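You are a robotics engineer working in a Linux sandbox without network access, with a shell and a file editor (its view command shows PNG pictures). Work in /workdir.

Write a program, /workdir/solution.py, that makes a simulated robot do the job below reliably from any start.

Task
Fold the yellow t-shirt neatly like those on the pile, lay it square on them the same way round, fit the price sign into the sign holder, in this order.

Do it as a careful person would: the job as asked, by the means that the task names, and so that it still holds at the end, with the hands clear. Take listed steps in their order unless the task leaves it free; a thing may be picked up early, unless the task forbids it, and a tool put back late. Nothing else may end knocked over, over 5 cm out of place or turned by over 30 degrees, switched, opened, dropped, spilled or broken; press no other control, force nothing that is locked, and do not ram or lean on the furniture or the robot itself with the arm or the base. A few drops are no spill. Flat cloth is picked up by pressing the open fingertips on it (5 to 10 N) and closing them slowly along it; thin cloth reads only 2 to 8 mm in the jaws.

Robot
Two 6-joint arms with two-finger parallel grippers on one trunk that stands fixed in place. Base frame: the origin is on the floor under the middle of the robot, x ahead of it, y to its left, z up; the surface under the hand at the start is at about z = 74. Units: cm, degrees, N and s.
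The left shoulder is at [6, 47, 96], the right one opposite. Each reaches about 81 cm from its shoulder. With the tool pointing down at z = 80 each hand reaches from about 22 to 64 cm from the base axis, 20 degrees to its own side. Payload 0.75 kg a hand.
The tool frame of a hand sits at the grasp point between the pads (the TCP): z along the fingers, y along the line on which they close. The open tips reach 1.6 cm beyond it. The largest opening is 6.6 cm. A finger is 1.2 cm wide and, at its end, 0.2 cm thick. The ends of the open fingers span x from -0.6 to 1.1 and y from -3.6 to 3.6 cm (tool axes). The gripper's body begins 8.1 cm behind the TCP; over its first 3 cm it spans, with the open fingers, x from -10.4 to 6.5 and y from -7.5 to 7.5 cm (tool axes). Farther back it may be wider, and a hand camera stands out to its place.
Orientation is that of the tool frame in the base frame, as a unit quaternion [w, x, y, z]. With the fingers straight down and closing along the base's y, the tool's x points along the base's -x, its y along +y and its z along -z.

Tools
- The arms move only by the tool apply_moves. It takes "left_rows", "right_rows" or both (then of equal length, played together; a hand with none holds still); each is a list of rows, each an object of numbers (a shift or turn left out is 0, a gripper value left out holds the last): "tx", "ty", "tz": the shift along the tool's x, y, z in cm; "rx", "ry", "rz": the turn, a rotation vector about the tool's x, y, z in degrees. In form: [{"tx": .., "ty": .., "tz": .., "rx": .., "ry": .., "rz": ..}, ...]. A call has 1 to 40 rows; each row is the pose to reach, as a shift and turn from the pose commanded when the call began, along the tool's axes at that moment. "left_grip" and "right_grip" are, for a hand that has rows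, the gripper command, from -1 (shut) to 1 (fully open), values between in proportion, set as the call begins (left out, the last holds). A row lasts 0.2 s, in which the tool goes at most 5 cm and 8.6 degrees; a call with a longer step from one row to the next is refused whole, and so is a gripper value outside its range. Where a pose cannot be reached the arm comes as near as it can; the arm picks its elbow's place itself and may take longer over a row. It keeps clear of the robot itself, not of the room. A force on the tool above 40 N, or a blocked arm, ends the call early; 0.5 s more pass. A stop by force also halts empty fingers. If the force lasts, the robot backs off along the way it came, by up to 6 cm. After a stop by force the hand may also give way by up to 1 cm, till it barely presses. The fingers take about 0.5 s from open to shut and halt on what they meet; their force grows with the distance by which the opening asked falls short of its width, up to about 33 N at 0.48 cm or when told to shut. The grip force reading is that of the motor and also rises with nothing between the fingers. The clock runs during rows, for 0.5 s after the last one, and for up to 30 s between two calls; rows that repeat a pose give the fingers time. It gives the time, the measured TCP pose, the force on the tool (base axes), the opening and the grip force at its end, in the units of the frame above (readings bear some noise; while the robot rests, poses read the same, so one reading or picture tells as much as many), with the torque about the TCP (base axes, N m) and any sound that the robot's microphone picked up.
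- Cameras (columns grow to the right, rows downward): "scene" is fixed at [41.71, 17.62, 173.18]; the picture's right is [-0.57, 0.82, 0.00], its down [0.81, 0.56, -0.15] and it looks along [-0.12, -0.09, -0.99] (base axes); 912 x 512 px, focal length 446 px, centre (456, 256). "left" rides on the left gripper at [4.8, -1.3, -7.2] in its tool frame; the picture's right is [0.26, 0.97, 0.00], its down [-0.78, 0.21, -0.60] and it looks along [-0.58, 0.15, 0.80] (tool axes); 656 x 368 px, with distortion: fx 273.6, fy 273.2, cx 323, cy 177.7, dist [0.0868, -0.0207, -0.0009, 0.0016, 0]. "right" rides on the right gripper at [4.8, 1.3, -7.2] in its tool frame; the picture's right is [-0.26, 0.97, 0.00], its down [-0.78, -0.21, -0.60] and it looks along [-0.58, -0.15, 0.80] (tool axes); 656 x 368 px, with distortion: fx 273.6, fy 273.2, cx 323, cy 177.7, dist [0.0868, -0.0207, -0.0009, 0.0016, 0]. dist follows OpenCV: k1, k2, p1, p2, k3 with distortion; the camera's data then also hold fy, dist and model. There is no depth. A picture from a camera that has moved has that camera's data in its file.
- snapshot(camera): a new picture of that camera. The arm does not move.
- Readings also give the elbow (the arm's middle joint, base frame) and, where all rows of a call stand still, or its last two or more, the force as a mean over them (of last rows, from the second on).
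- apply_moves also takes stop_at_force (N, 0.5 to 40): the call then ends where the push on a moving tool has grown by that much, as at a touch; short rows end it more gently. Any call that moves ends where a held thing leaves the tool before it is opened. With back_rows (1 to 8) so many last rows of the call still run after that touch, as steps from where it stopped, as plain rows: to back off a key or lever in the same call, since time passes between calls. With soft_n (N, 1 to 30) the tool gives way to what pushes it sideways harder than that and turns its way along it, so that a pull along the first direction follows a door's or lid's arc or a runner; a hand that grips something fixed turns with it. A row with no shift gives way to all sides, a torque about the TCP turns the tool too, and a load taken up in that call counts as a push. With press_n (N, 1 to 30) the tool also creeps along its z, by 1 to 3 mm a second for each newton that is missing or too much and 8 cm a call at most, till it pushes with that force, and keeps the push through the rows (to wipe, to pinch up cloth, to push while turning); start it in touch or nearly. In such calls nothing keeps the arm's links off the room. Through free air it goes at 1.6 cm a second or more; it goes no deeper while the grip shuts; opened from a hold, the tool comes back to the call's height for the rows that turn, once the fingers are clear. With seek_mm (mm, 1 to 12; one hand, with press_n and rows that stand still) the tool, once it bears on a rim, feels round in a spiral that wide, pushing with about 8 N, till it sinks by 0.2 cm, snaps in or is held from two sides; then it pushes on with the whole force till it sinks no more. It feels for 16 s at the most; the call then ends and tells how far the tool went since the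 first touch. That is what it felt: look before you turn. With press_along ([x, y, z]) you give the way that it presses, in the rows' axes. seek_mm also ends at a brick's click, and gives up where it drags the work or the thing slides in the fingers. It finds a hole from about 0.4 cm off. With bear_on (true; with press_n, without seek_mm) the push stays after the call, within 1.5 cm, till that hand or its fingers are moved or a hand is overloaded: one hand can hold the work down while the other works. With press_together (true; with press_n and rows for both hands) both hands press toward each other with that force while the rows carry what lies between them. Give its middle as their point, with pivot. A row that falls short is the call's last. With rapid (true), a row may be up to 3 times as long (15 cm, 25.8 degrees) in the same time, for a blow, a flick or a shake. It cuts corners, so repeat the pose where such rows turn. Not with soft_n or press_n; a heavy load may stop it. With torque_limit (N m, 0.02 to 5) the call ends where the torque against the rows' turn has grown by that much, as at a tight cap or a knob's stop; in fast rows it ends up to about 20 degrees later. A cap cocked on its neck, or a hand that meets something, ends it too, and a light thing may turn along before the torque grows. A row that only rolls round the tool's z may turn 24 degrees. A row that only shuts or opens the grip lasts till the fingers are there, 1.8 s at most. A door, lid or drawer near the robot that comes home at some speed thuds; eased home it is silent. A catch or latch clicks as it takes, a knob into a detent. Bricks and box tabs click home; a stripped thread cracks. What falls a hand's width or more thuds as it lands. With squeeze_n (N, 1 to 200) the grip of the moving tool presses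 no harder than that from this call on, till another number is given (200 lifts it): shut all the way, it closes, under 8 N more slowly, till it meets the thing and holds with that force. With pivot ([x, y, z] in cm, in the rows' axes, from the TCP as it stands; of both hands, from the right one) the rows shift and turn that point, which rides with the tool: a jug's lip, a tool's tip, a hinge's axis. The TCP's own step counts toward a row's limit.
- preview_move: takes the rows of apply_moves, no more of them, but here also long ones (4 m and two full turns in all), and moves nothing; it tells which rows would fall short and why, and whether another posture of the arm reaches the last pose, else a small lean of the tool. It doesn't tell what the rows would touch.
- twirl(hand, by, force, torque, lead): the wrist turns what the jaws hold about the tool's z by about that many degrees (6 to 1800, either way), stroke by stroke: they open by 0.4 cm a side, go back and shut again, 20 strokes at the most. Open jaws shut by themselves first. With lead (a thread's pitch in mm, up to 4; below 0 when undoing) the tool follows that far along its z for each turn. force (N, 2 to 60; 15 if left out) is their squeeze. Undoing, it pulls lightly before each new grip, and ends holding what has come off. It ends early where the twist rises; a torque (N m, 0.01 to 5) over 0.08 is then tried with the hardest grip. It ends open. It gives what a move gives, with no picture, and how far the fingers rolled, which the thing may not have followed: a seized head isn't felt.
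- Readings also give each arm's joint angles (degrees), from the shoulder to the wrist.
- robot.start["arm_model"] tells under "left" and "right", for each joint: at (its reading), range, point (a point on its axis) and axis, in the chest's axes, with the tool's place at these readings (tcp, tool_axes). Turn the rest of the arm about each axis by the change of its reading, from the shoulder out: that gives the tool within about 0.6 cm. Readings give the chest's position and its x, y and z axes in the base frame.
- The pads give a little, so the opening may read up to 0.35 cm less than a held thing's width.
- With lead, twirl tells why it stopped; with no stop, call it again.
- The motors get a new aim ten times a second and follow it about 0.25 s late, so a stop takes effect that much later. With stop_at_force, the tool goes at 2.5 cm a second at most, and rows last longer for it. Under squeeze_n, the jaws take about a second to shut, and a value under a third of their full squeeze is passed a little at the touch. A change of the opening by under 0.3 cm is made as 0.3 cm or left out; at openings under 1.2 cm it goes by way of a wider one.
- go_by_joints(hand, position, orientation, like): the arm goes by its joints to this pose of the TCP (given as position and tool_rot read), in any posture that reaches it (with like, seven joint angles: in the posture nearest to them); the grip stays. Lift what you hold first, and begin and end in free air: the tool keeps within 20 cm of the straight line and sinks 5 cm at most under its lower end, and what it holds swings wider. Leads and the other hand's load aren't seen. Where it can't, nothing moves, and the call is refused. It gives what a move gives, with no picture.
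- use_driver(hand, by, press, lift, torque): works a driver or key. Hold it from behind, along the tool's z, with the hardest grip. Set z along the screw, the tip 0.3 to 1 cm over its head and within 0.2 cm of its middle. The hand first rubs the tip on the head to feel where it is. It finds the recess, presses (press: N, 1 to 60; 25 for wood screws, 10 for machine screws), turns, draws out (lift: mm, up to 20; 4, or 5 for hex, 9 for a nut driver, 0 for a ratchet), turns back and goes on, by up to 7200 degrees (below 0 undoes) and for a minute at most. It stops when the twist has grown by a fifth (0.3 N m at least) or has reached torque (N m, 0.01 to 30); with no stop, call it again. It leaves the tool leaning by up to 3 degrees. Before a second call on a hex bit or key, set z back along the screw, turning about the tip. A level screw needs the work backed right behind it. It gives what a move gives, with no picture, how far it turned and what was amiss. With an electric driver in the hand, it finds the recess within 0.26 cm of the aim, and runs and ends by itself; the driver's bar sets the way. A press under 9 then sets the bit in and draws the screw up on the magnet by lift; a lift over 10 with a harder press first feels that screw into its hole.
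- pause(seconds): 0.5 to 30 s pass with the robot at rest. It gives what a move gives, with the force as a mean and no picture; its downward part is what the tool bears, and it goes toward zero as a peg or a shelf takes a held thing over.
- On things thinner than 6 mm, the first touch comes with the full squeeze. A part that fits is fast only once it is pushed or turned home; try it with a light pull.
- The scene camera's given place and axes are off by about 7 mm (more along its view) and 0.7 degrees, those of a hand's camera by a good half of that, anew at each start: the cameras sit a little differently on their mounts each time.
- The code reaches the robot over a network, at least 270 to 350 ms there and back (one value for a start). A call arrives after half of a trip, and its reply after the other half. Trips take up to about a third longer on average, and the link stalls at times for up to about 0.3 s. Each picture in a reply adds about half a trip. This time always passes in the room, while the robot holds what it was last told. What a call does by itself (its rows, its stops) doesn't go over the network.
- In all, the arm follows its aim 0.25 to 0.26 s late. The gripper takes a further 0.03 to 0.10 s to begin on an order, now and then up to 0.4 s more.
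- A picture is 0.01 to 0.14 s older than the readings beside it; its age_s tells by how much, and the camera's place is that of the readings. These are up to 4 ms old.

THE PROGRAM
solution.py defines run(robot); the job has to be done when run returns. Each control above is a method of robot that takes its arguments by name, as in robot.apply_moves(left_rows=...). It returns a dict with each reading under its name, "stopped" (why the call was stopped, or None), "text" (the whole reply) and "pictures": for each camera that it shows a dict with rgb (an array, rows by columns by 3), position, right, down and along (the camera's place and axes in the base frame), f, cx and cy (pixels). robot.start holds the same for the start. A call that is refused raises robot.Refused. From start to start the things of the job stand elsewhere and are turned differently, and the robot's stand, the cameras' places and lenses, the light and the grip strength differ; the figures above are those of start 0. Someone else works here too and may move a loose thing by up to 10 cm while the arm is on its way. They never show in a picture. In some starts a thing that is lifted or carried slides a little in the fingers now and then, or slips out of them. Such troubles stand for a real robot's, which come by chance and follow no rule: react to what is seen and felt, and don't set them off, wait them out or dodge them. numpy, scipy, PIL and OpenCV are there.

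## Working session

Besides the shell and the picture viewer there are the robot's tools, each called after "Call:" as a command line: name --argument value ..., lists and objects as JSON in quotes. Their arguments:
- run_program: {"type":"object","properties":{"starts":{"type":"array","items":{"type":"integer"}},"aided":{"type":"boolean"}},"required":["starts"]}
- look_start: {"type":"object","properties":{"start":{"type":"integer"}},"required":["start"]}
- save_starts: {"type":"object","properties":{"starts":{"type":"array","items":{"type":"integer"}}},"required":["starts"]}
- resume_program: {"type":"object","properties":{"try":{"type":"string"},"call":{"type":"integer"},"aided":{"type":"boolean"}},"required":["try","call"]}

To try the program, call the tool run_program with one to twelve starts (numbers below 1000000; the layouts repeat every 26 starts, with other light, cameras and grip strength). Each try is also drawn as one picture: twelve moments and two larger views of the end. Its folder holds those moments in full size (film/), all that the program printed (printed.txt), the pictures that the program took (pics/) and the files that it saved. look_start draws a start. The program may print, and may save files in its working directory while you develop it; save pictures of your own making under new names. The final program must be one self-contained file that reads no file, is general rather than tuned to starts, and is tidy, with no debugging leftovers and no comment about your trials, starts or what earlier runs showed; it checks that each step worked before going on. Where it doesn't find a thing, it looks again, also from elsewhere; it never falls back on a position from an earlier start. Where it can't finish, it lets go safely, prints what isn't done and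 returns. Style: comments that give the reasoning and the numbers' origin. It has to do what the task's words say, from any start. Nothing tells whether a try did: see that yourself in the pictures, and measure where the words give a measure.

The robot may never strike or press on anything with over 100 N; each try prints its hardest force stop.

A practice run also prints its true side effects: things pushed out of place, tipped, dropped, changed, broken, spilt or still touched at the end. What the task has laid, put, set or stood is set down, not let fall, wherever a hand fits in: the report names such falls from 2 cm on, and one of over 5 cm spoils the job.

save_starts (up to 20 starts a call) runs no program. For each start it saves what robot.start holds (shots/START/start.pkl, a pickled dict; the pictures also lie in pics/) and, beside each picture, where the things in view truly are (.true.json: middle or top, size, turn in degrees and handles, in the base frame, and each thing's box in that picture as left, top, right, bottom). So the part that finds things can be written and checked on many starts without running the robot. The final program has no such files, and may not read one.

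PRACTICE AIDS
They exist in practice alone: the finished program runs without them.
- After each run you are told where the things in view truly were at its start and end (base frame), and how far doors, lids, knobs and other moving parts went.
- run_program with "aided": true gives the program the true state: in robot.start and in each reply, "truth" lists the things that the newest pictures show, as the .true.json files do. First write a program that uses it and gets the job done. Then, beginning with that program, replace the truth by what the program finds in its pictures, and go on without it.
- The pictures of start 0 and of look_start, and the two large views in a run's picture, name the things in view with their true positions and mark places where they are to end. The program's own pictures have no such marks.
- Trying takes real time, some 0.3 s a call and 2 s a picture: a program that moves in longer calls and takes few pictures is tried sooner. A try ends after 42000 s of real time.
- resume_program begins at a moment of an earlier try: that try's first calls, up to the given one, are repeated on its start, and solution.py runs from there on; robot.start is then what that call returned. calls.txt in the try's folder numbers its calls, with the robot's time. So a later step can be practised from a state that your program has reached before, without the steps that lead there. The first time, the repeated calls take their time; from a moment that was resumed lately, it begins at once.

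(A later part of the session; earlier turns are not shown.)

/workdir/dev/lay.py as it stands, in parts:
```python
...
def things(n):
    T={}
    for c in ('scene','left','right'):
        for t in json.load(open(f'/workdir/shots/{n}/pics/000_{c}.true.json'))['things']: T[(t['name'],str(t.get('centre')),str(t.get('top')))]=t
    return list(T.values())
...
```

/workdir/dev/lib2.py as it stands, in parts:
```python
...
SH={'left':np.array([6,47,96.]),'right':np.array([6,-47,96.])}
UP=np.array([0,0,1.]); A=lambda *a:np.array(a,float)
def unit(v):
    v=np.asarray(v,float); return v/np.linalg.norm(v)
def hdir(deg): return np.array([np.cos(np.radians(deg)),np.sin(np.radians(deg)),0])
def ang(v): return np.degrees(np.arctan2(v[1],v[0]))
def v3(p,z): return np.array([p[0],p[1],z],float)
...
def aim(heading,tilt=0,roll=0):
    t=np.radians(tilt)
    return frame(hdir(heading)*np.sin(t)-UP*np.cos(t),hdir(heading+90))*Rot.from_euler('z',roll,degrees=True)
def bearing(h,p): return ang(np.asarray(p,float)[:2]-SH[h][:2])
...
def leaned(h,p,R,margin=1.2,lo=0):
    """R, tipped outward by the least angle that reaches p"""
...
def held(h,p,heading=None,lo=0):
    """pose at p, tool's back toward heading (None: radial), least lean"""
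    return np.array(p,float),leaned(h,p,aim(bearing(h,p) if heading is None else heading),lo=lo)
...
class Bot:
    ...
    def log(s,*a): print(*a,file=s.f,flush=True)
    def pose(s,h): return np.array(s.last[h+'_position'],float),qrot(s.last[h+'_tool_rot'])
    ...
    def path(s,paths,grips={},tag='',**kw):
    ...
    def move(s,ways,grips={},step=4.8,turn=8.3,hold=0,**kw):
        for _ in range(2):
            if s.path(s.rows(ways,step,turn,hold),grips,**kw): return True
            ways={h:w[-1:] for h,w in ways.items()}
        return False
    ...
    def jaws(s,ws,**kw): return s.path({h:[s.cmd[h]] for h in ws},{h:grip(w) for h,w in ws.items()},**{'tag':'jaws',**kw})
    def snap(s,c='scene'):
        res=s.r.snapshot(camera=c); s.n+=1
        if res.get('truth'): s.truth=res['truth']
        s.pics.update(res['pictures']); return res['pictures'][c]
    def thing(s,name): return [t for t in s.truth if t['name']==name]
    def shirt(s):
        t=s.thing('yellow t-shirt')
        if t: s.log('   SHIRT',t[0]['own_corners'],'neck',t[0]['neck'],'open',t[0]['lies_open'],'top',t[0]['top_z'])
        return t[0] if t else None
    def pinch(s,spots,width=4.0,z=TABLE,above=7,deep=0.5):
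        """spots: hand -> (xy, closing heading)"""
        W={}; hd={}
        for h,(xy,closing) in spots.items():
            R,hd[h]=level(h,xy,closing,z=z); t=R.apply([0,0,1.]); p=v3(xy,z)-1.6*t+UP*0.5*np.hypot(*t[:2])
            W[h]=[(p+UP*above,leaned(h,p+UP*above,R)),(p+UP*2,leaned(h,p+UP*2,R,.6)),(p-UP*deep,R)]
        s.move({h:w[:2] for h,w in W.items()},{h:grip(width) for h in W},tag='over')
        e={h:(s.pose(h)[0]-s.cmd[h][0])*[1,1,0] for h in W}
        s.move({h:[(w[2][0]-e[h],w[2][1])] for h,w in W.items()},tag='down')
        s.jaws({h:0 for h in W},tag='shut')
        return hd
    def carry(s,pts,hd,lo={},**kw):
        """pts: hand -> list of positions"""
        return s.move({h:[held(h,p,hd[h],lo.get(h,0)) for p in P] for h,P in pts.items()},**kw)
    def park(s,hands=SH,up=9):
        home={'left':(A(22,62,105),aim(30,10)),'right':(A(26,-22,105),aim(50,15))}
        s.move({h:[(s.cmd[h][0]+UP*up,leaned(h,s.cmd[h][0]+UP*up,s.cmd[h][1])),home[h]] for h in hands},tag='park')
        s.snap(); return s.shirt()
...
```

View /workdir/view/a.jpg

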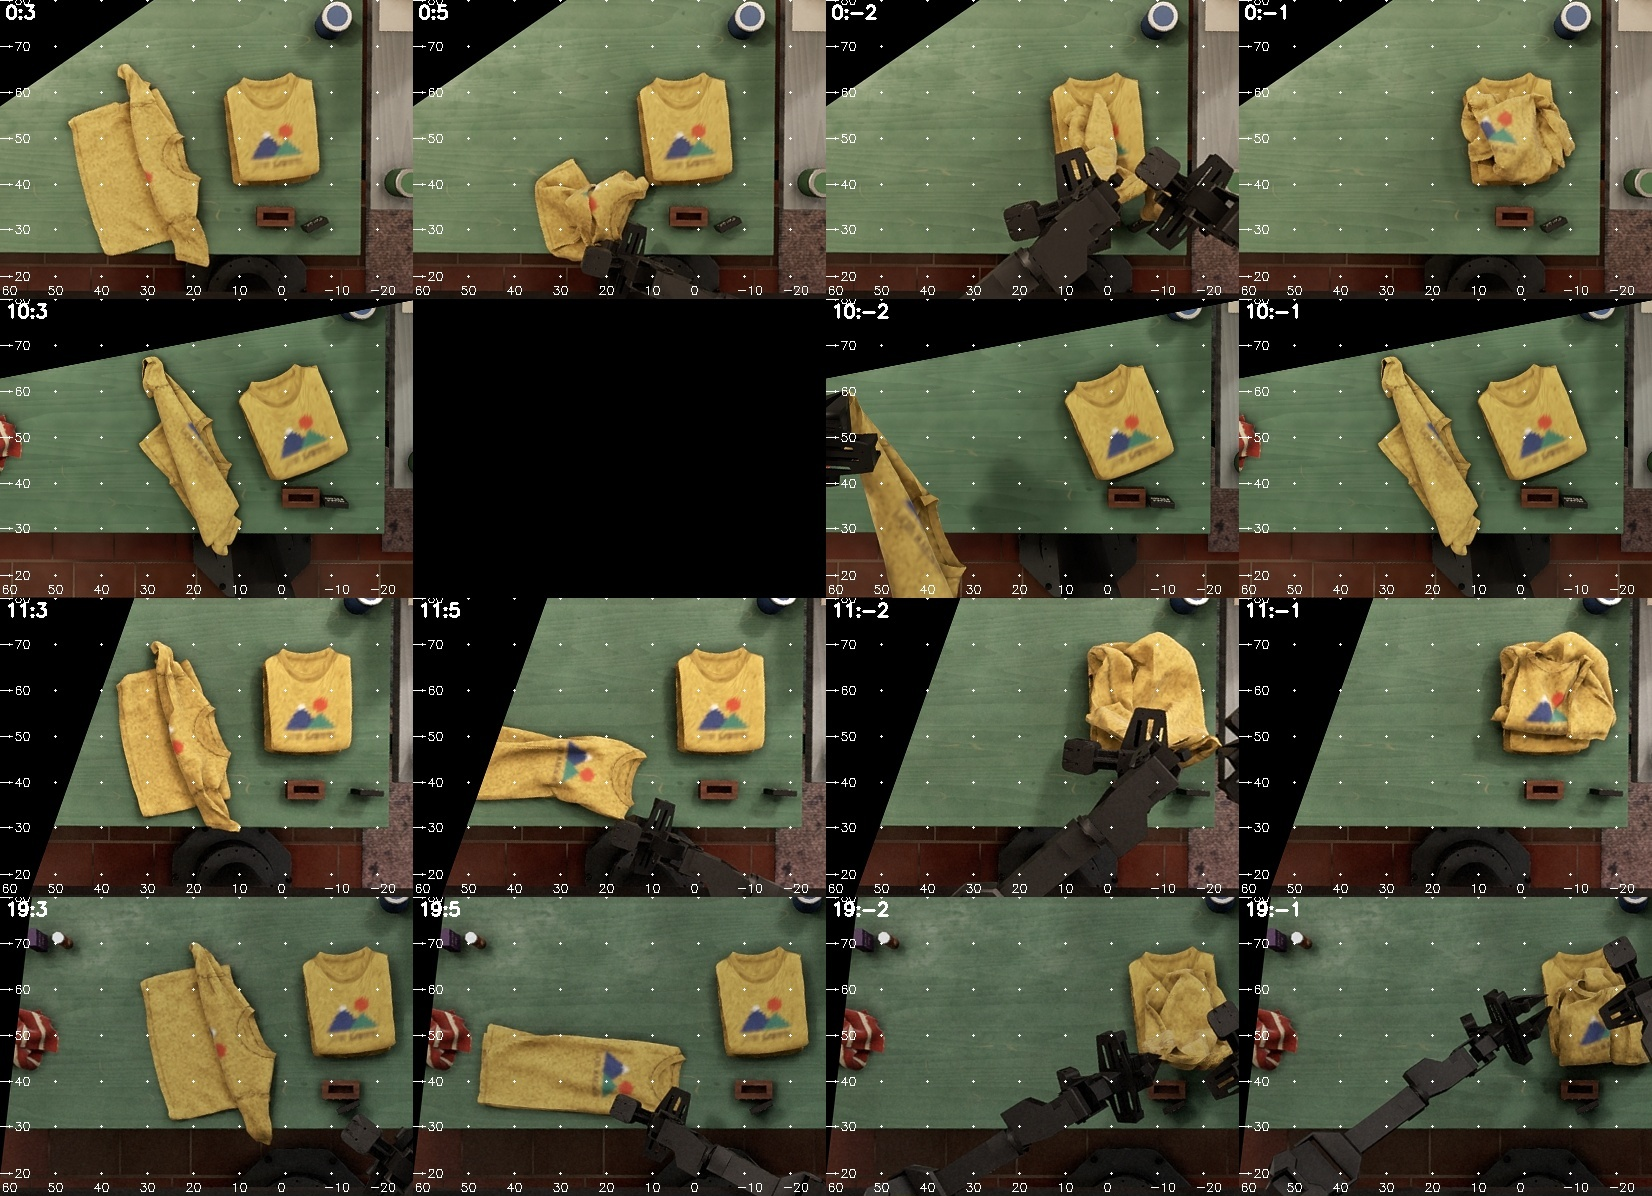

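View /workdir/view/b.jpg

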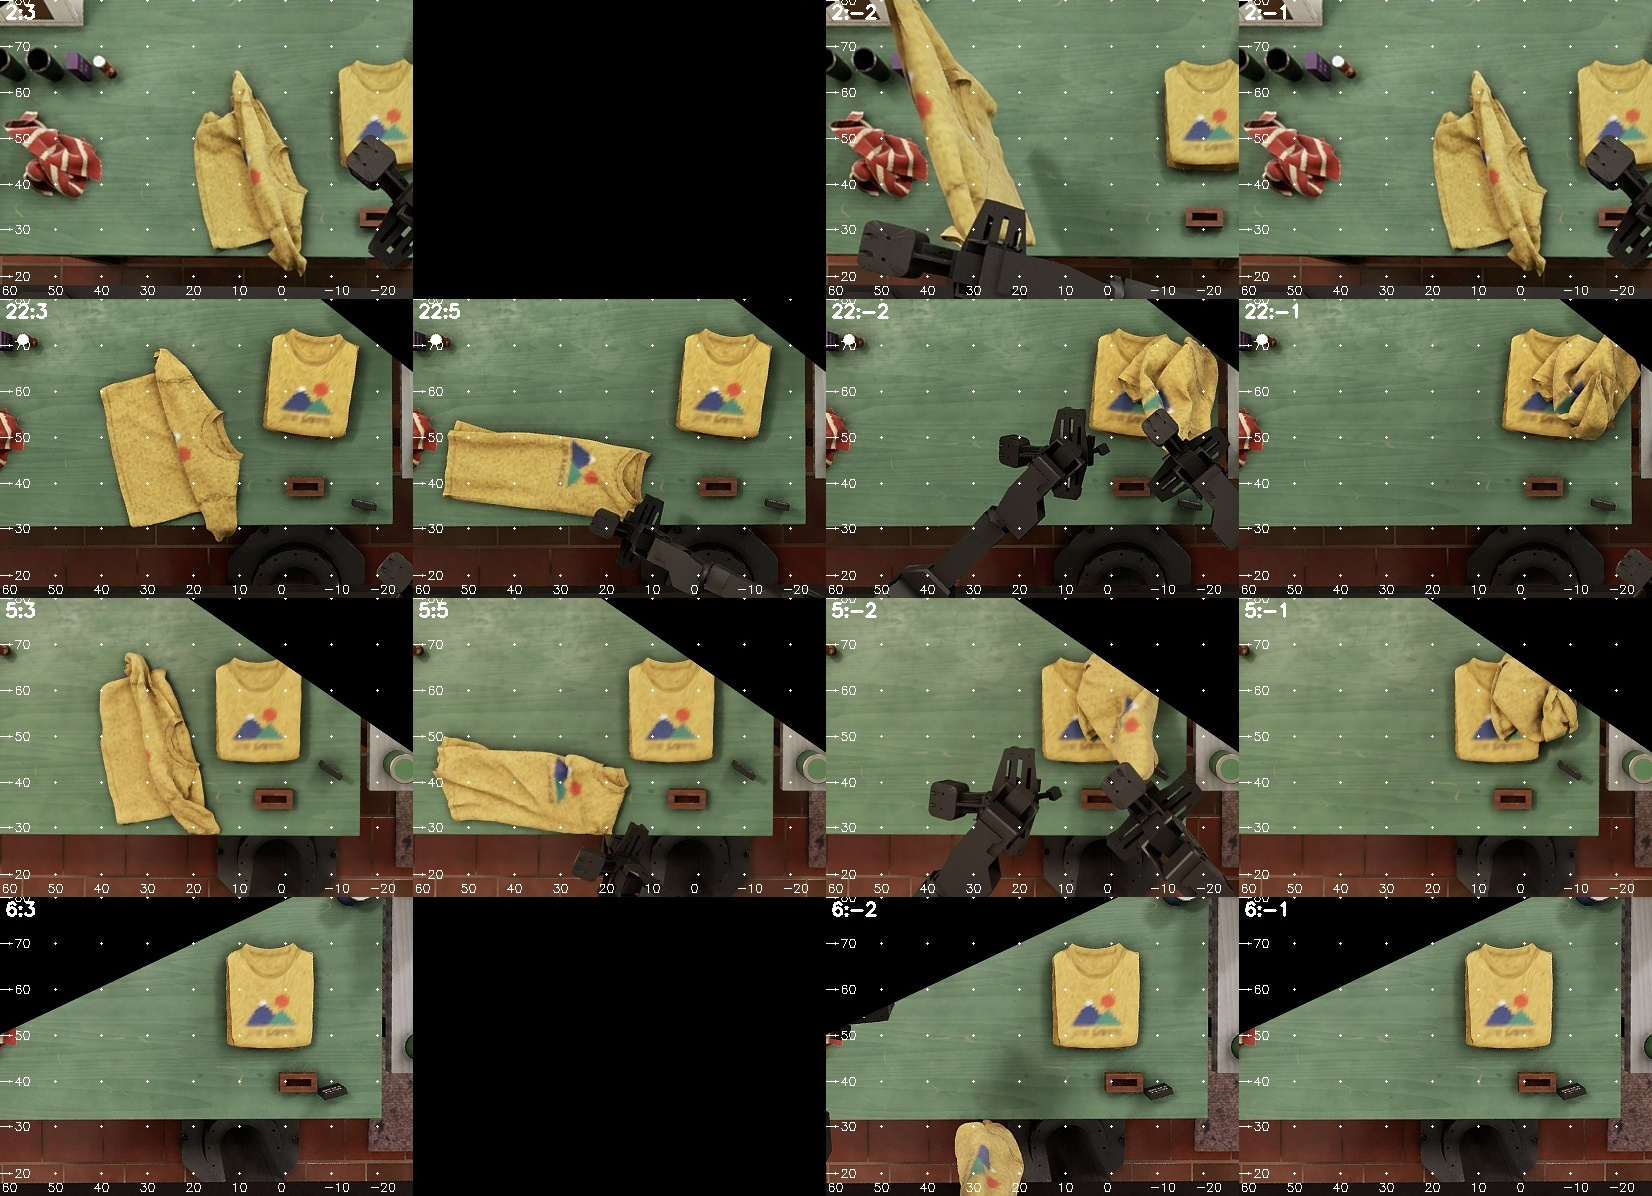

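```bash
cd /workdir; for s in 22 11; do echo == $s; grep -A40 "lay2" runs/013_start$s/log.txt | cut -c1-230 | sed 's/ q\[[^]]*\]//g'; done; for s in 6 2 0; do echo == $s; grep -E "shut|hang|lift|over|level" runs/013_start$s/log.txt | cut -c1-330 | sed 's/ q\[[^]]*\]//g' | head -8; done
```

```text
== 22
[26 lay2 t=73.1 w=985] r [32.2 15.2 77.6] e[0.1 0.2 0.6] Fz1.1 o0.28 g5.8 | l [36.9 52.8 76.7] e[ 0.2 -0.5 -0.3] Fz-1.0 o0.42 g9.4 
[27 jaws t=74.3 w=1000] l [36.9 52.8 76.6] e[ 0.2 -0.5 -0.3] Fz0.1 o3.02 g0.1 
[28 park t=78.7 w=1047] l [ 21.9  61.8 104.2] e[-0.1 -0.2 -0.8] Fz-2.7 o3.02 g0.1 
   SHIRT [[46.5, 54.0, 74.2], [41.0, 54.0, 74.2], [43.3, 20.5, 75.7], [38.1, 25.0, 74.1]] neck [40.8, 12.5, 74.5] open 0.47 top 76.8
[30  t=82.4 w=1094] l [48.1 14.6 90.4] e[-0.1  0.4  0.4] Fz0.7 o3.02 g0.2 
[31 over t=84.6 w=1119] l [48.5 14.1 78.4] e[ 0.3 -0.1  0.8] Fz1.4 o3.5 g0.0 
[32 down t=85.7 w=1131] l [48.4 14.2 75.9] e[ 0.4 -0.   0.8] Fz1.3 o3.5 g0.1 
[33 shut t=86.9 w=1141] l [48.3 14.2 75.7] e[ 0.4 -0.   0.6] Fz2.7 o0.0 g24.4 
span 16.177519878403825 -93.48414954305424
[34 up t=90.7 w=1169] r [ 32.8  16.3 119.1] e[ 0.1  1.  -2.9] Fz-2.7 o0.28 g5.2 | l [ 48.5  19.5 120.5] e[ 0.3 -0.5 -1.5] Fz0.1 o0.0 g24.8 
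[35 turn t=93.1 w=1180] r [ 38.5   8.7 121.8] e[ 0.1  0.9 -2.2] Fz-1.9 o0.28 g4.9 | l [ 46.1  21.7 122.7] e[ 0.4 -0.5 -1.3] Fz-3.1 o0.0 g25.1 
   SHIRT [[42.3, 14.9, 74.2], [36.7, 5.3, 80.6], [35.4, 5.4, 106.5], [41.4, 5.5, 86.4]] neck [39.1, 4.9, 112.2] open 0.1 top 121.4
far 17.0 15.5
[37 over t=98.7 w=1207] r [ 64.8 -14.9 120.5] e[-0.4 -0.   0.5] Fz-0.7 o0.25 g5.5 | l [ 67.    0.9 120. ] e[-0.1 -0.3 -0. ] Fz-1.0 o0.0 g24.3 
   SHIRT [[57.2, -4.0, 78.3], [64.4, -18.8, 79.3], [61.2, -17.2, 105.1], [67.8, -18.8, 84.9]] neck [64.3, -18.9, 110.6] open 0.13 top 120.0
[39 hem t=103.0 w=1231] r [ 46.4 -12.4  98.1] e[ 0.2  0.2 -0.9] Fz-0.4 o0.25 g5.3 | l [48.4  3.6 99.2] e[0.2 0.1 0.2] Fz-2.9 o0.0 g24.3 
   SHIRT [[57.2, -4.0, 78.3], [61.1, -20.3, 74.1], [43.2, -13.1, 82.6], [65.0, -20.0, 74.1]] neck [47.5, -17.5, 88.1] open 0.26 top 97.3
[41 lay t=106.8 w=1260] r [ 63.4 -14.4  82. ] e[-0.2  0.4  0.5] Fz1.8 o0.25 g5.4 | l [65.8  1.2 82.2] e[ 0.2 -0.2  0.7] Fz1.1 o0.0 g24.4 
[42 jaws t=108.6 w=1281] l [65.8  1.2 82. ] e[ 0.2 -0.2  0.5] Fz1.2 o2.49 g0.1 | r [ 63.5 -14.2  82.2] e[-0.2  0.5  0.7] Fz1.5 o2.44 g0.1 
[43 park t=113.1 w=1300] l [ 21.8  61.4 104.2] e[-0.2 -0.6 -0.8] Fz-2.1 o2.49 g0.2 | r [ 26.3 -21.8 104.7] e[ 0.3  0.2 -0.3] Fz1.3 o2.46 g0.0 
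   SHIRT [[57.2, -4.1, 78.3], [61.1, -20.3, 74.1], [49.8, -11.3, 79.1], [65.0, -20.0, 74.1]] neck [55.5, -18.7, 77.1] open 0.24 top 84.2
== 11
[26 lay2 t=68.5 w=948] r [32.3 15.  77.7] e[ 0.3 -0.   0.7] Fz0.5 o0.17 g33.0 | l [36.9 52.6 76.8] e[ 0.2 -0.6 -0.2] Fz-1.8 o0.41 g11.6 
[27 jaws t=69.8 w=959] l [36.8 52.6 76.7] e[ 0.1 -0.6 -0.3] Fz-1.6 o3.03 g0.2 
[28 park t=74.2 w=997] l [ 22.   61.8 104.1] e[ 0.  -0.2 -0.9] Fz-2.6 o3.03 g0.0 
   SHIRT [[47.5, 53.8, 74.2], [41.7, 54.5, 74.1], [46.3, 19.1, 75.3], [39.2, 25.9, 75.1]] neck [40.7, 14.3, 74.2] open 0.44 top 77.6
[30  t=78.0 w=1035] l [48.  16.3 90.3] e[-0.1  0.5  0.3] Fz0.8 o3.03 g0.1 
[31 over t=80.0 w=1055] l [48.6 15.8 78.3] e[ 0.4 -0.   0.7] Fz0.9 o3.54 g0.1 
[32 down t=81.1 w=1064] l [48.3 15.8 75.9] e[ 0.5 -0.   0.8] Fz2.5 o3.5 g0.1 
[33 shut t=82.9 w=1087] l [48.2 15.8 75.8] e[0.4 0.  0.7] Fz4.7 o0.14 g33.2 
span 15.981585449585722 -86.99247643844151
[34 up t=86.7 w=1128] r [ 33.4  15.9 119.4] e[ 0.3  0.7 -2.6] Fz1.2 o0.17 g32.7 | l [ 48.4  21.  120.2] e[ 0.6 -0.5 -1.8] Fz0.3 o0.1 g32.4 
[35 turn t=89.2 w=1144] r [ 39.9   8.  121.8] e[ 0.4  0.8 -2.2] Fz-1.1 o0.17 g33.4 | l [ 45.1  22.1 122.9] e[ 0.6 -0.3 -1.1] Fz4.2 o0.1 g33.1 
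   SHIRT [[49.6, 23.6, 81.4], [35.6, 11.3, 82.2], [33.3, 9.2, 107.7], [48.5, 21.0, 104.0]] neck [44.7, 13.9, 119.5] open 0.12 top 123.3
far 19.0 19.0
[37 over t=94.6 w=1177] r [ 65.5 -12.7 120. ] e[-0.3 -0.2  0. ] Fz-3.2 o0.17 g32.5 | l [ 65.1   3.5 119.9] e[-0.1  0.  -0.1] Fz-1.7 o0.1 g33.2 
   SHIRT [[66.8, 6.0, 80.3], [64.8, -11.5, 80.8], [61.2, -8.5, 105.9], [68.5, 4.9, 104.1]] neck [67.9, -4.5, 120.1] open 0.11 top 121.5
[39 hem t=98.8 w=1200] r [ 47.  -13.1  97.8] e[ 0.2  0.1 -1.2] Fz0.0 o0.17 g33.1 | l [46.4  3.  99.1] e[0.2 0.2 0.1] Fz0.9 o0.1 g33.0 
   SHIRT [[67.0, 4.8, 75.7], [64.9, -11.9, 78.3], [41.7, -9.7, 81.8], [53.8, 5.8, 82.3]] neck [48.4, -5.8, 95.7] open 0.37 top 99.6
[41 lay t=102.3 w=1226] r [ 64.7 -12.3  82.4] e[-0.   0.3  0.9] Fz0.4 o0.17 g32.8 | l [64.1  3.2 82.1] e[-0.1 -0.2  0.6] Fz0.8 o0.1 g32.4 
[42 jaws t=103.6 w=1235] l [64.2  3.2 82. ] e[-0.  -0.2  0.5] Fz2.4 o2.48 g0.1 | r [ 64.8 -12.3  82.2] e[0.1 0.2 0.7] Fz0.7 o2.48 g0.2 
[43 park t=108.2 w=1249] l [ 22.1  61.7 104.2] e[ 0.1 -0.3 -0.8] Fz-2.3 o2.48 g0.0 | r [ 26.2 -21.9 104.7] e[ 0.2  0.1 -0.3] Fz1.3 o2.48 g0.0 
   SHIRT [[66.9, 4.6, 75.7], [64.9, -11.9, 78.3], [50.4, -7.4, 81.1], [53.4, 6.6, 79.2]] neck [64.6, -5.2, 80.8] open 0.32 top 83.7
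== 6
[9 over t=18.3 w=226] r [42.9 12.4 77.8] e[ 0.1 -0.   0.4] Fz1.7 o4.0 g0.0 | l [42.5 34.3 78.2] e[ 0.2 -0.1  0.6] Fz1.4 o3.96 g0.0 
[11 shut t=25.2 w=402] r [43.  12.7 75.9] e[0.3 0.3 0.9] Fz2.2 o0.22 g24.5 | l [42.6 34.2 76. ] e[ 0.5 -0.3  0.9] Fz12.5 o0.52 g7.3 
[12 hang t=29.6 w=490] r [41.8  7.9 92.6] e[-0.2 -0.1 -3.3] Fz-1.7 o0.22 g24.2 | l [ 42.7  15.9 136. ] e[ 0.7 -0.1 -3.1] Fz0.7 o0.0 g18.7 ['stopped in row 17 (left hand): the held thing left the tool; the commanded pose is now the measured one']
[13 hang t=31.4 w=516] r [42.   7.9 94.2] e[-0.  -0.1 -1.8] Fz0.9 o0.22 g24.0 | l [ 42.6  15.6 137.6] e[ 0.6 -0.4 -1.4] Fz-0.2 o0.0 g18.9 
[14 level t=35.1 w=574] r [ 21.8  23.2 116.5] e[-0.1 -0.4  0.5] Fz-3.5 o0.22 g24.2 | l [ 63.6  40.2 115.1] e[ 0.  -0.2  0.1] Fz-4.1 o0.0 g19.0 
== 2
[9 over t=20.8 w=309] r [38.1  2.6 78.3] e[0.2 0.1 0.7] Fz0.8 o4.0 g0.0 | l [37.8 23.  78.3] e[ 0.2 -0.3  0.7] Fz2.0 o4.03 g0.1 
[11 shut t=27.8 w=437] r [37.7  2.9 76. ] e[0.1 0.4 0.9] Fz10.1 o0.34 g31.9 | l [37.8 23.2 75.8] e[ 0.4 -0.4  0.7] Fz11.8 o0.43 g10.4 
[12 hang t=32.9 w=525] r [42.   7.9 94.1] e[ 0.  -0.1 -1.9] Fz1.9 o0.34 g32.2 | l [ 42.9  15.7 137.5] e[ 0.9 -0.3 -1.5] Fz-2.8 o0.37 g9.3 
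[13 level t=36.4 w=588] r [ 17.3   8.9 114.4] e[ 0.4  0.4 -1.5] Fz-4.5 o0.34 g31.8 | l [ 58.4  25.6 115.2] e[-0.2  0.2  0.2] Fz-4.2 o0.4 g9.2 
[20 over t=52.8 w=742] r [37.  -3.5 87.8] e[ 2.5 -2.5 10.2] Fz-1.1 o3.53 g0.1 | l [35.3 17.8 87.8] e[ 1.5  2.3 10.2] Fz-1.5 o3.5 g0.1 ['stops so far: 1', 'stopped in row 4 (left hand): the arm was blocked (hand on the other arm); the commanded pose is now the measured one']
[21 over t=54.9 w=744] r [39.1 -4.4 78.8] e[ 4.6 -3.4  1.2] Fz-0.2 o3.53 g0.1 | l [36.3 17.9 79.1] e[2.5 2.5 1.5] Fz4.0 o3.5 g0.0 ['stops so far: 1']
[24 shut t=59.3 w=760] r [38.8 -4.6 76.1] e[0. 0. 0.] Fz-1.2 o0.0 g23.4 | l [35.9 18.2 76.6] e[0.1 0.  0. ] Fz0.9 o0.0 g24.8 ['stops so far: 3, the hardest at 40 N']
== 0
[9 over t=24.2 w=504] r [37.2 13.1 78.6] e[0.1 0.2 1. ] Fz3.4 o3.99 g0.1 | l [39.6 38.8 78.2] e[ 0.4 -0.2  0.6] Fz1.8 o4.03 g0.0 
[11 shut t=31.0 w=635] r [37.2 13.3 76.4] e[0.1 0.5 1.3] Fz5.3 o0.33 g10.7 | l [39.2 39.  75.8] e[ 0.4 -0.2  0.7] Fz10.3 o0.33 g9.1 
[12 hang t=36.2 w=740] r [42.   8.  94.4] e[-0.   0.  -1.6] Fz0.4 o0.33 g10.6 | l [ 42.7  15.3 137.2] e[ 0.7 -0.7 -1.8] Fz-4.2 o0.33 g8.9 
[13 level t=40.5 w=806] r [ 17.3  28.4 116. ] e[ 0.5 -0.2  0. ] Fz-1.9 o0.3 g9.7 | l [ 58.6  45.2 115. ] e[ 0.1 -0.2  0. ] Fz-4.4 o0.33 g9.2 
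[20 over t=56.6 w=931] r [35.9 17.5 78.2] e[ 0.  -0.   0.7] Fz1.6 o3.5 g0.1 | l [31.6 36.6 78.1] e[ 0.5 -0.3  0.5] Fz1.5 o3.53 g0.1 
[22 shut t=63.5 w=1013] r [36.  18.1 76.6] e[0.1 0.5 1.6] Fz7.2 o0.36 g4.4 | l [31.3 36.7 75.8] e[ 0.6 -0.5  0.7] Fz16.7 o0.73 g4.8 
[23 lift t=65.5 w=1034] r [36.2 18.  83.9] e[  5.2  -0.5 -29.1] Fz-1.8 o0.36 g4.3 | l [28.3 46.2 86.1] e[ -7.3 -10.6 -26.9] Fz-2.8 o0.0 g19.9 ['stopped in row 4 (left hand): the held thing left the tool; the commanded pose is now the measured one']
[24 lift t=68.3 w=1055] r [ 31.3  18.8 110.8] e[ 0.3  0.2 -2.2] Fz-3.1 o0.36 g4.3 | l [ 35.4  56.4 113. ] e[-0.2 -0.3 -0. ] Fz-2.5 o0.0 g20.3 
```

```bash
cd /workdir
python3 - <<'E'
s=open('dev/lib2.py').read()
s=s.replace("above=7,deep=0.5)","above=7,deep=0.9)")
s=s.replace("""        e={h:(s.pose(h)[0]-s.cmd[h][0])*[1,1,0] for h in W}
        s.move({h:[(w[2][0]-e[h],w[2][1])] for h,w in W.items()},tag='down')
        s.jaws({h:0 for h in W},tag='shut')
""","""        e={h:s.pose(h)[0]-s.cmd[h][0] for h in W}
        s.move({h:[(w[2][0]-e[h],w[2][1])] for h,w in W.items()},tag='down')
        for _ in range(2):
            soft=[h for h in W if (s.pose(h)[0]-s.cmd[h][0]-e[h])[2]<0.65]
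            if soft: s.move({h:[(s.cmd[h][0]-UP*.6,s.cmd[h][1])] for h in soft},tag='deeper')
        s.jaws({h:0 for h in W},tag='shut')
""").replace("(p+UP*2,leaned(h,p+UP*2,R,.6))","(p+UP*over,leaned(h,p+UP*over,R,.6))").replace("deep=0.9)","deep=0.9,over=2.5)")
s=s.replace("    def carry(s","""    def holding(s,hands=SH):
        if min(s.last[h+'_opening'] for h in hands)<.05: raise Exception('not holding')
    def carry(s""")
open('dev/lib2.py','w').write(s)
E
cat > dev/e10.py <<'E'
def spread(b,hx,hy):
    t=b.shirt(); o=np.array(t['own_corners']); c=np.array(t['centre'])
    T=A(hx+2,min(hy+21,13.)); a=ang(o[2]-c)
    p=v3(c,77); _,R=held('left',p)
    b.move({'right':[(A(26,-22,105),aim(50,15))],'left':[(p+UP*14,leaned('left',p+UP*14,R))]})
    b.go('left',(p,R),tag='in'); b.jaws({'left':1.4})
    q=v3(T-11.4*hdir(-100)[:2],77.5); RT=Rot.from_euler('z',-100-a,degrees=True)*aim(bearing('left',p),0)
    b.go('left',(q,RT),tag='slide'); b.jaws({'left':4.3})
    t=b.park(['left'],14); o=np.array(t['own_corners']); c=np.array(t['centre'])
    pr=o[2][:2]-unit((o[2]-c)[:2])*0.8; d=unit((o[3]-c)[:2]); pl=o[3][:2]+d*0.2
    b.move({'right':[held('right',v3(pr,92))],'left':[held('left',v3(pl,92))]})
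    b.pinch({'right':(pr,bearing('right',pr)+90),'left':(pl,ang(d)+90)}); b.holding()
    hd={'left':None,'right':None}; yc=min(hy+34,28.5-(hx-33.5)*.4); S=22.5
    b.move({'right':[held('right',A(42,8,z),lo=15) for z in (84,92,99)],'left':[held('left',A(44,22,110),lo=20),held('left',A(43,19,125),lo=50),held('left',A(42,16,139),lo=84)]},hold=2,tag='hang'); b.holding()
    b.path({h:[(b.cmd[h][0]+A(dx,0,0),b.cmd[h][1]) for dx in (4,6,2,-3,-6,-2,3,6,2,0,0,0)] for h in SH},tag='shake',rapid=True)
    x0=hx-6
    b.move({'right':[held('right',A(44,2,108),lo=15),held('right',A(x0+2,yc-S,116),lo=15)],'left':[held('left',A(44,36,132),lo=66),held('left',A(x0+2,yc+S,115),lo=20)]},hold=3,tag='level'); b.holding()
    P=[(x0,109),(x0,107.5),(x0+6,104),(x0+13,96.5),(x0+9,92.5),(x0+24,85),(x0+16,77.5)]
    b.carry({'right':[A(x,yc-S,max(z+.5,80)) for x,z in P],'left':[A(x,yc+S,z) for x,z in P]},hd,lo={'right':15},step=3,tag='layfwd')
    b.jaws({h:4 for h in SH})
    return b.park()
def strip(b,t,hx,hy):
    o=np.array(t['own_corners']); o[:,2]=0; l=unit(o[0]-o[1]); u=A(l[1],-l[0],0); n=v3(t['neck'],0)
    if np.linalg.norm(o[0]-o[1])<27 and 1: raise Exception('hem short')
    ls=unit(o[3]-o[2]); us=A(ls[1],-ls[0],0)
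    pr=(o[0]+o[1])/2-l*8.5+u*1.5; pl=n-ls*9.0-us*1.5
    b.move({'right':[held('right',v3(pr,90))],'left':[held('left',v3(pl,90))]})
    hd=b.pinch({'right':(pr,ang(l)),'left':(pl,ang(ls))},3.5); b.holding()
    U=38; u=hdir(U); l=hdir(U+90); h0=hd['left']-ang(us); hd={'right':None,'left':h0+U}; d=38.5
    H3=A(hx-7.5,min(27.5-(hx-33.5)*.3,hy+33),0); H2=H3-18.5*l+u*1.5
    def at(s,z,d=d): return H2+l*s+UP*z,H2+l*s+UP*z+u*d
    def go(P,**kw): b.carry({'right':[p[0] for p in P],'left':[p[1] for p in P]},hd,lo={'right':15},**kw)
    go([(v3(pr,88),v3(pr+unit(pl-pr)*28,88)),at(4,112,36),at(4,112)],hold=2,tag='lift'); b.holding()
    go([at(3,108.5),at(8,105),at(19.5,93.5),at(2,78.5),at(0,77.5)],step=2.5,tag='lay')
    U2=18; Q2=A(hx+3,min(14.5-(hx-38.5)*.6,hy+21),0); E=Q2-hdir(U2)*18; W={'left':[],'right':[]}
    for f in (.25,.5,.75,1):
        a=U+(U2-U)*f; q=H2+(E-H2)*f+UP*77.5
        W['right'].append(held('right',q,lo=15)); W['left'].append(held('left',q+hdir(a)*(d-.3)-UP*.5,h0+a))
    b.move(W,step=2.5,tag='tow'); b.jaws({h:3 for h in SH})
    return b.park()
def axis(t):
    n=v3(t['neck'],0); o=np.array(t['own_corners']); u=unit(n-v3((o[0]+o[1])/2,0)); return n,u,A(-u[1],u[0],0)
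def cross(b,t,hx,var):
    n,u,l=axis(t); Q=n-u*21; S=7.2
    b.move({'right':[held('right',v3(Q-l*S,90))],'left':[held('left',v3(Q+l*S,90))]})
    hd=b.pinch({'right':(Q-l*S,ang(u)),'left':(Q+l*S,ang(u))},3.5,over=3.5); b.holding(); hd['right']=None
    H=(14.5,17.5)[var]; f=12.
    while np.linalg.norm((Q+u*f-l*S-SH['right'])[:2])>78: f-=.5
    e=(hx-8+1.5-Q[0])/u[0]; b.log('cross',H,f,e)
    def go(P,**kw): b.carry({'right':[Q+u*s-l*S+UP*(75+z) for s,z in P],'left':[Q+u*s+l*S+UP*(75+z) for s,z in P]},hd,lo={'right':15},**kw)
    go([(1,6),(f,H+1),(f-2,H)],step=2.5,tag='up'); b.snap(); b.shirt()
    go([(e+5,H-2),(e,6),(e,3.5)],step=2.5,tag='layover')
    b.jaws({h:3 for h in SH}); return b.park(),Q+u*(e-1),u
def place(b,t,F,u,pile):
    n=v3(t['neck'],0); l=A(-u[1],u[0],0); M=F+u*12.5+l*((n-F)@l)*.55; S=7.2
    b.move({'right':[held('right',v3(M-l*S,90))],'left':[held('left',v3(M+l*S,90))]})
    hd=b.pinch({'right':(M-l*S,ang(u)),'left':(M+l*S,ang(u))},5,over=5); b.holding()
    a=pile['yaw']+90; pu=hdir(a); pl=hdir(a+90); N=v3(pile['centre'],0)-pu*11.45; hd={'right':None,'left':hd['left']+a-ang(u)}
    def go(P,**kw): b.carry({'right':[c-k*S+UP*z for c,k,z in P],'left':[c+k*S+UP*z for c,k,z in P]},hd,lo={'right':15},**kw)
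    go([(M,l,94)],step=3,tag='up'); b.snap(); b.shirt(); b.snap('left'); b.snap('right')
    go([(N+pu*13,pl,94)],step=3,hold=2,tag='over')
    go([(N+pu*13,pl,90),(N+pu*4,pl,82)],step=2.5,tag='farhalf'); b.snap(); b.shirt()
    go([(N+pu*12.5,pl,82),(N+pu*12.5,pl,81)],step=2,tag='push'); b.shirt()
    b.jaws({h:4 for h in SH}); b.park()
def main(b):
    hx,hy=b.thing('sign holder')[0]['top'][:2]; var=int(b.thing('yellow t-shirt')[0]['centre'][0]*10)%2
    pile=max(b.thing('folded yellow t-shirt'),key=lambda t:t['centre'][2]); b.log('var',var)
    t=spread(b,hx,hy); t=strip(b,t,hx,hy); t,F,u=cross(b,t,hx,var); place(b,t,F,u,pile)
E
cat dev/lib2.py dev/e10.py | sed "s/<27 and 1/<27 and 0/" > solution.py; python3 dev/mock.py 0 5 19 22 | sed "s/'REACH \(\|over\|down\|shut\|deeper\) right[^']*'[, ]*//g" | cut -c1-400; cat dev/lib2.py dev/e10.py > solution.py; python3 -c "
import sys; sys.path.insert(0,'dev')
from lay import *
print({n:int([t for t in things(n) if t['name']=='yellow t-shirt'][0]['centre'][0]*10)%2 for n in range(26)})"
```

```text
Still running in the background as job /tmp/bash_jobs.1000/bb261dab668a (pid 3984).
```

```bash
cd /workdir; kill -- -$(cat /tmp/bash_jobs.1000/bb261dab668a/pid) 2>/dev/null; sleep 1; pgrep -af mock.py; sed -i "s/while np.linalg.norm((Q+u\*f-l\*S/while f>4 and np.linalg.norm((Q+u*f-l*S/" dev/e10.py; cat dev/lib2.py dev/e10.py | sed "s/<27 and 1/<27 and 0/" > solution.py; timeout 100 python3 dev/mock.py 0 5 19 22 | sed "s/'REACH \(\|over\|down\|shut\|deeper\) right[^']*'[, ]*//g" | cut -c1-400; cat dev/lib2.py dev/e10.py > solution.py; grep -c "def holding" dev/lib2.py; python3 -c "
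import sys; sys.path.insert(0,'dev')
from lay import *
print({n:int([t for t in things(n) if t['name']=='yellow t-shirt'][0]['centre'][0]*10)%2 for n in range(26)})"
```

```text
0 ok 126.9 ['REACH hang right -14.1', 'REACH shake right -2.0', 'REACH lift right -23.5', 'REACH up right -7.8', 'REACH layover right -4.7', 'REACH jaws right -4.7', 'REACH park right -3.1', 'REACH up right -8.9', ]
5 ok 126.3 ['REACH hang right -20.4', 'REACH shake right -2.0', 'REACH lift right -27.2', 'REACH up right -9.0', 'REACH layover right -4.5', 'REACH jaws right -2.3', 'REACH park right -0.6', 'REACH up right -10.0', ]
19 ok 123.9 ['REACH hang right -4.6', 'REACH shake right -2.0', 'REACH over left -0.9', 'REACH down left -3.3', 'REACH deeper left -3.5', 'REACH deeper left -3.8', 'REACH shut left -3.8', 'REACH lift right -13.6', 'REACH lift left -8.5']
22 ok 130.9 ['REACH hang right -15.1', 'REACH shake right -2.0', 'REACH lift right -26.9', 'REACH up right -15.2', 'REACH layover right -17.2', 'REACH jaws right -17.2', 'REACH park right -15.9', 'REACH up right -16.0', ]
1
{0: 0, 1: 0, 2: 1, 3: 1, 4: 0, 5: 0, 6: 1, 7: 1, 8: 0, 9: 1, 10: 1, 11: 1, 12: 0, 13: 0, 14: 1, 15: 0, 16: 1, 17: 1, 18: 0, 19: 1, 20: 0, 21: 0, 22: 0, 23: 1, 24: 0, 25: 1}
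```

```bash
cd /workdir; sed -i "s/(b.cmd\[h\]\[0\]+A(dx,0,0),b.cmd\[h\]\[1\])/(b.cmd[h][0]+A(dx,0,0),leaned(h,b.cmd[h][0]+A(dx,0,0),b.cmd[h][1]))/" dev/e10.py; cat dev/lib2.py dev/e10.py | sed "s/<27 and 1/<27 and 0/" > solution.py; timeout 100 python3 dev/mock.py 0 | cut -c1-300; cat dev/lib2.py dev/e10.py > solution.py
```

```text
0 ok 126.9 ['REACH  right -10.1', 'REACH over right -12.5', 'REACH down right -15.3', 'REACH deeper right -15.5', 'REACH deeper right -15.6', 'REACH shut right -15.6', 'REACH hang right -14.1', 'REACH  right -19.7', 'REACH over right -21.5', 'REACH down right -24.5', 'REACH deeper right -24.6', 'REA
```

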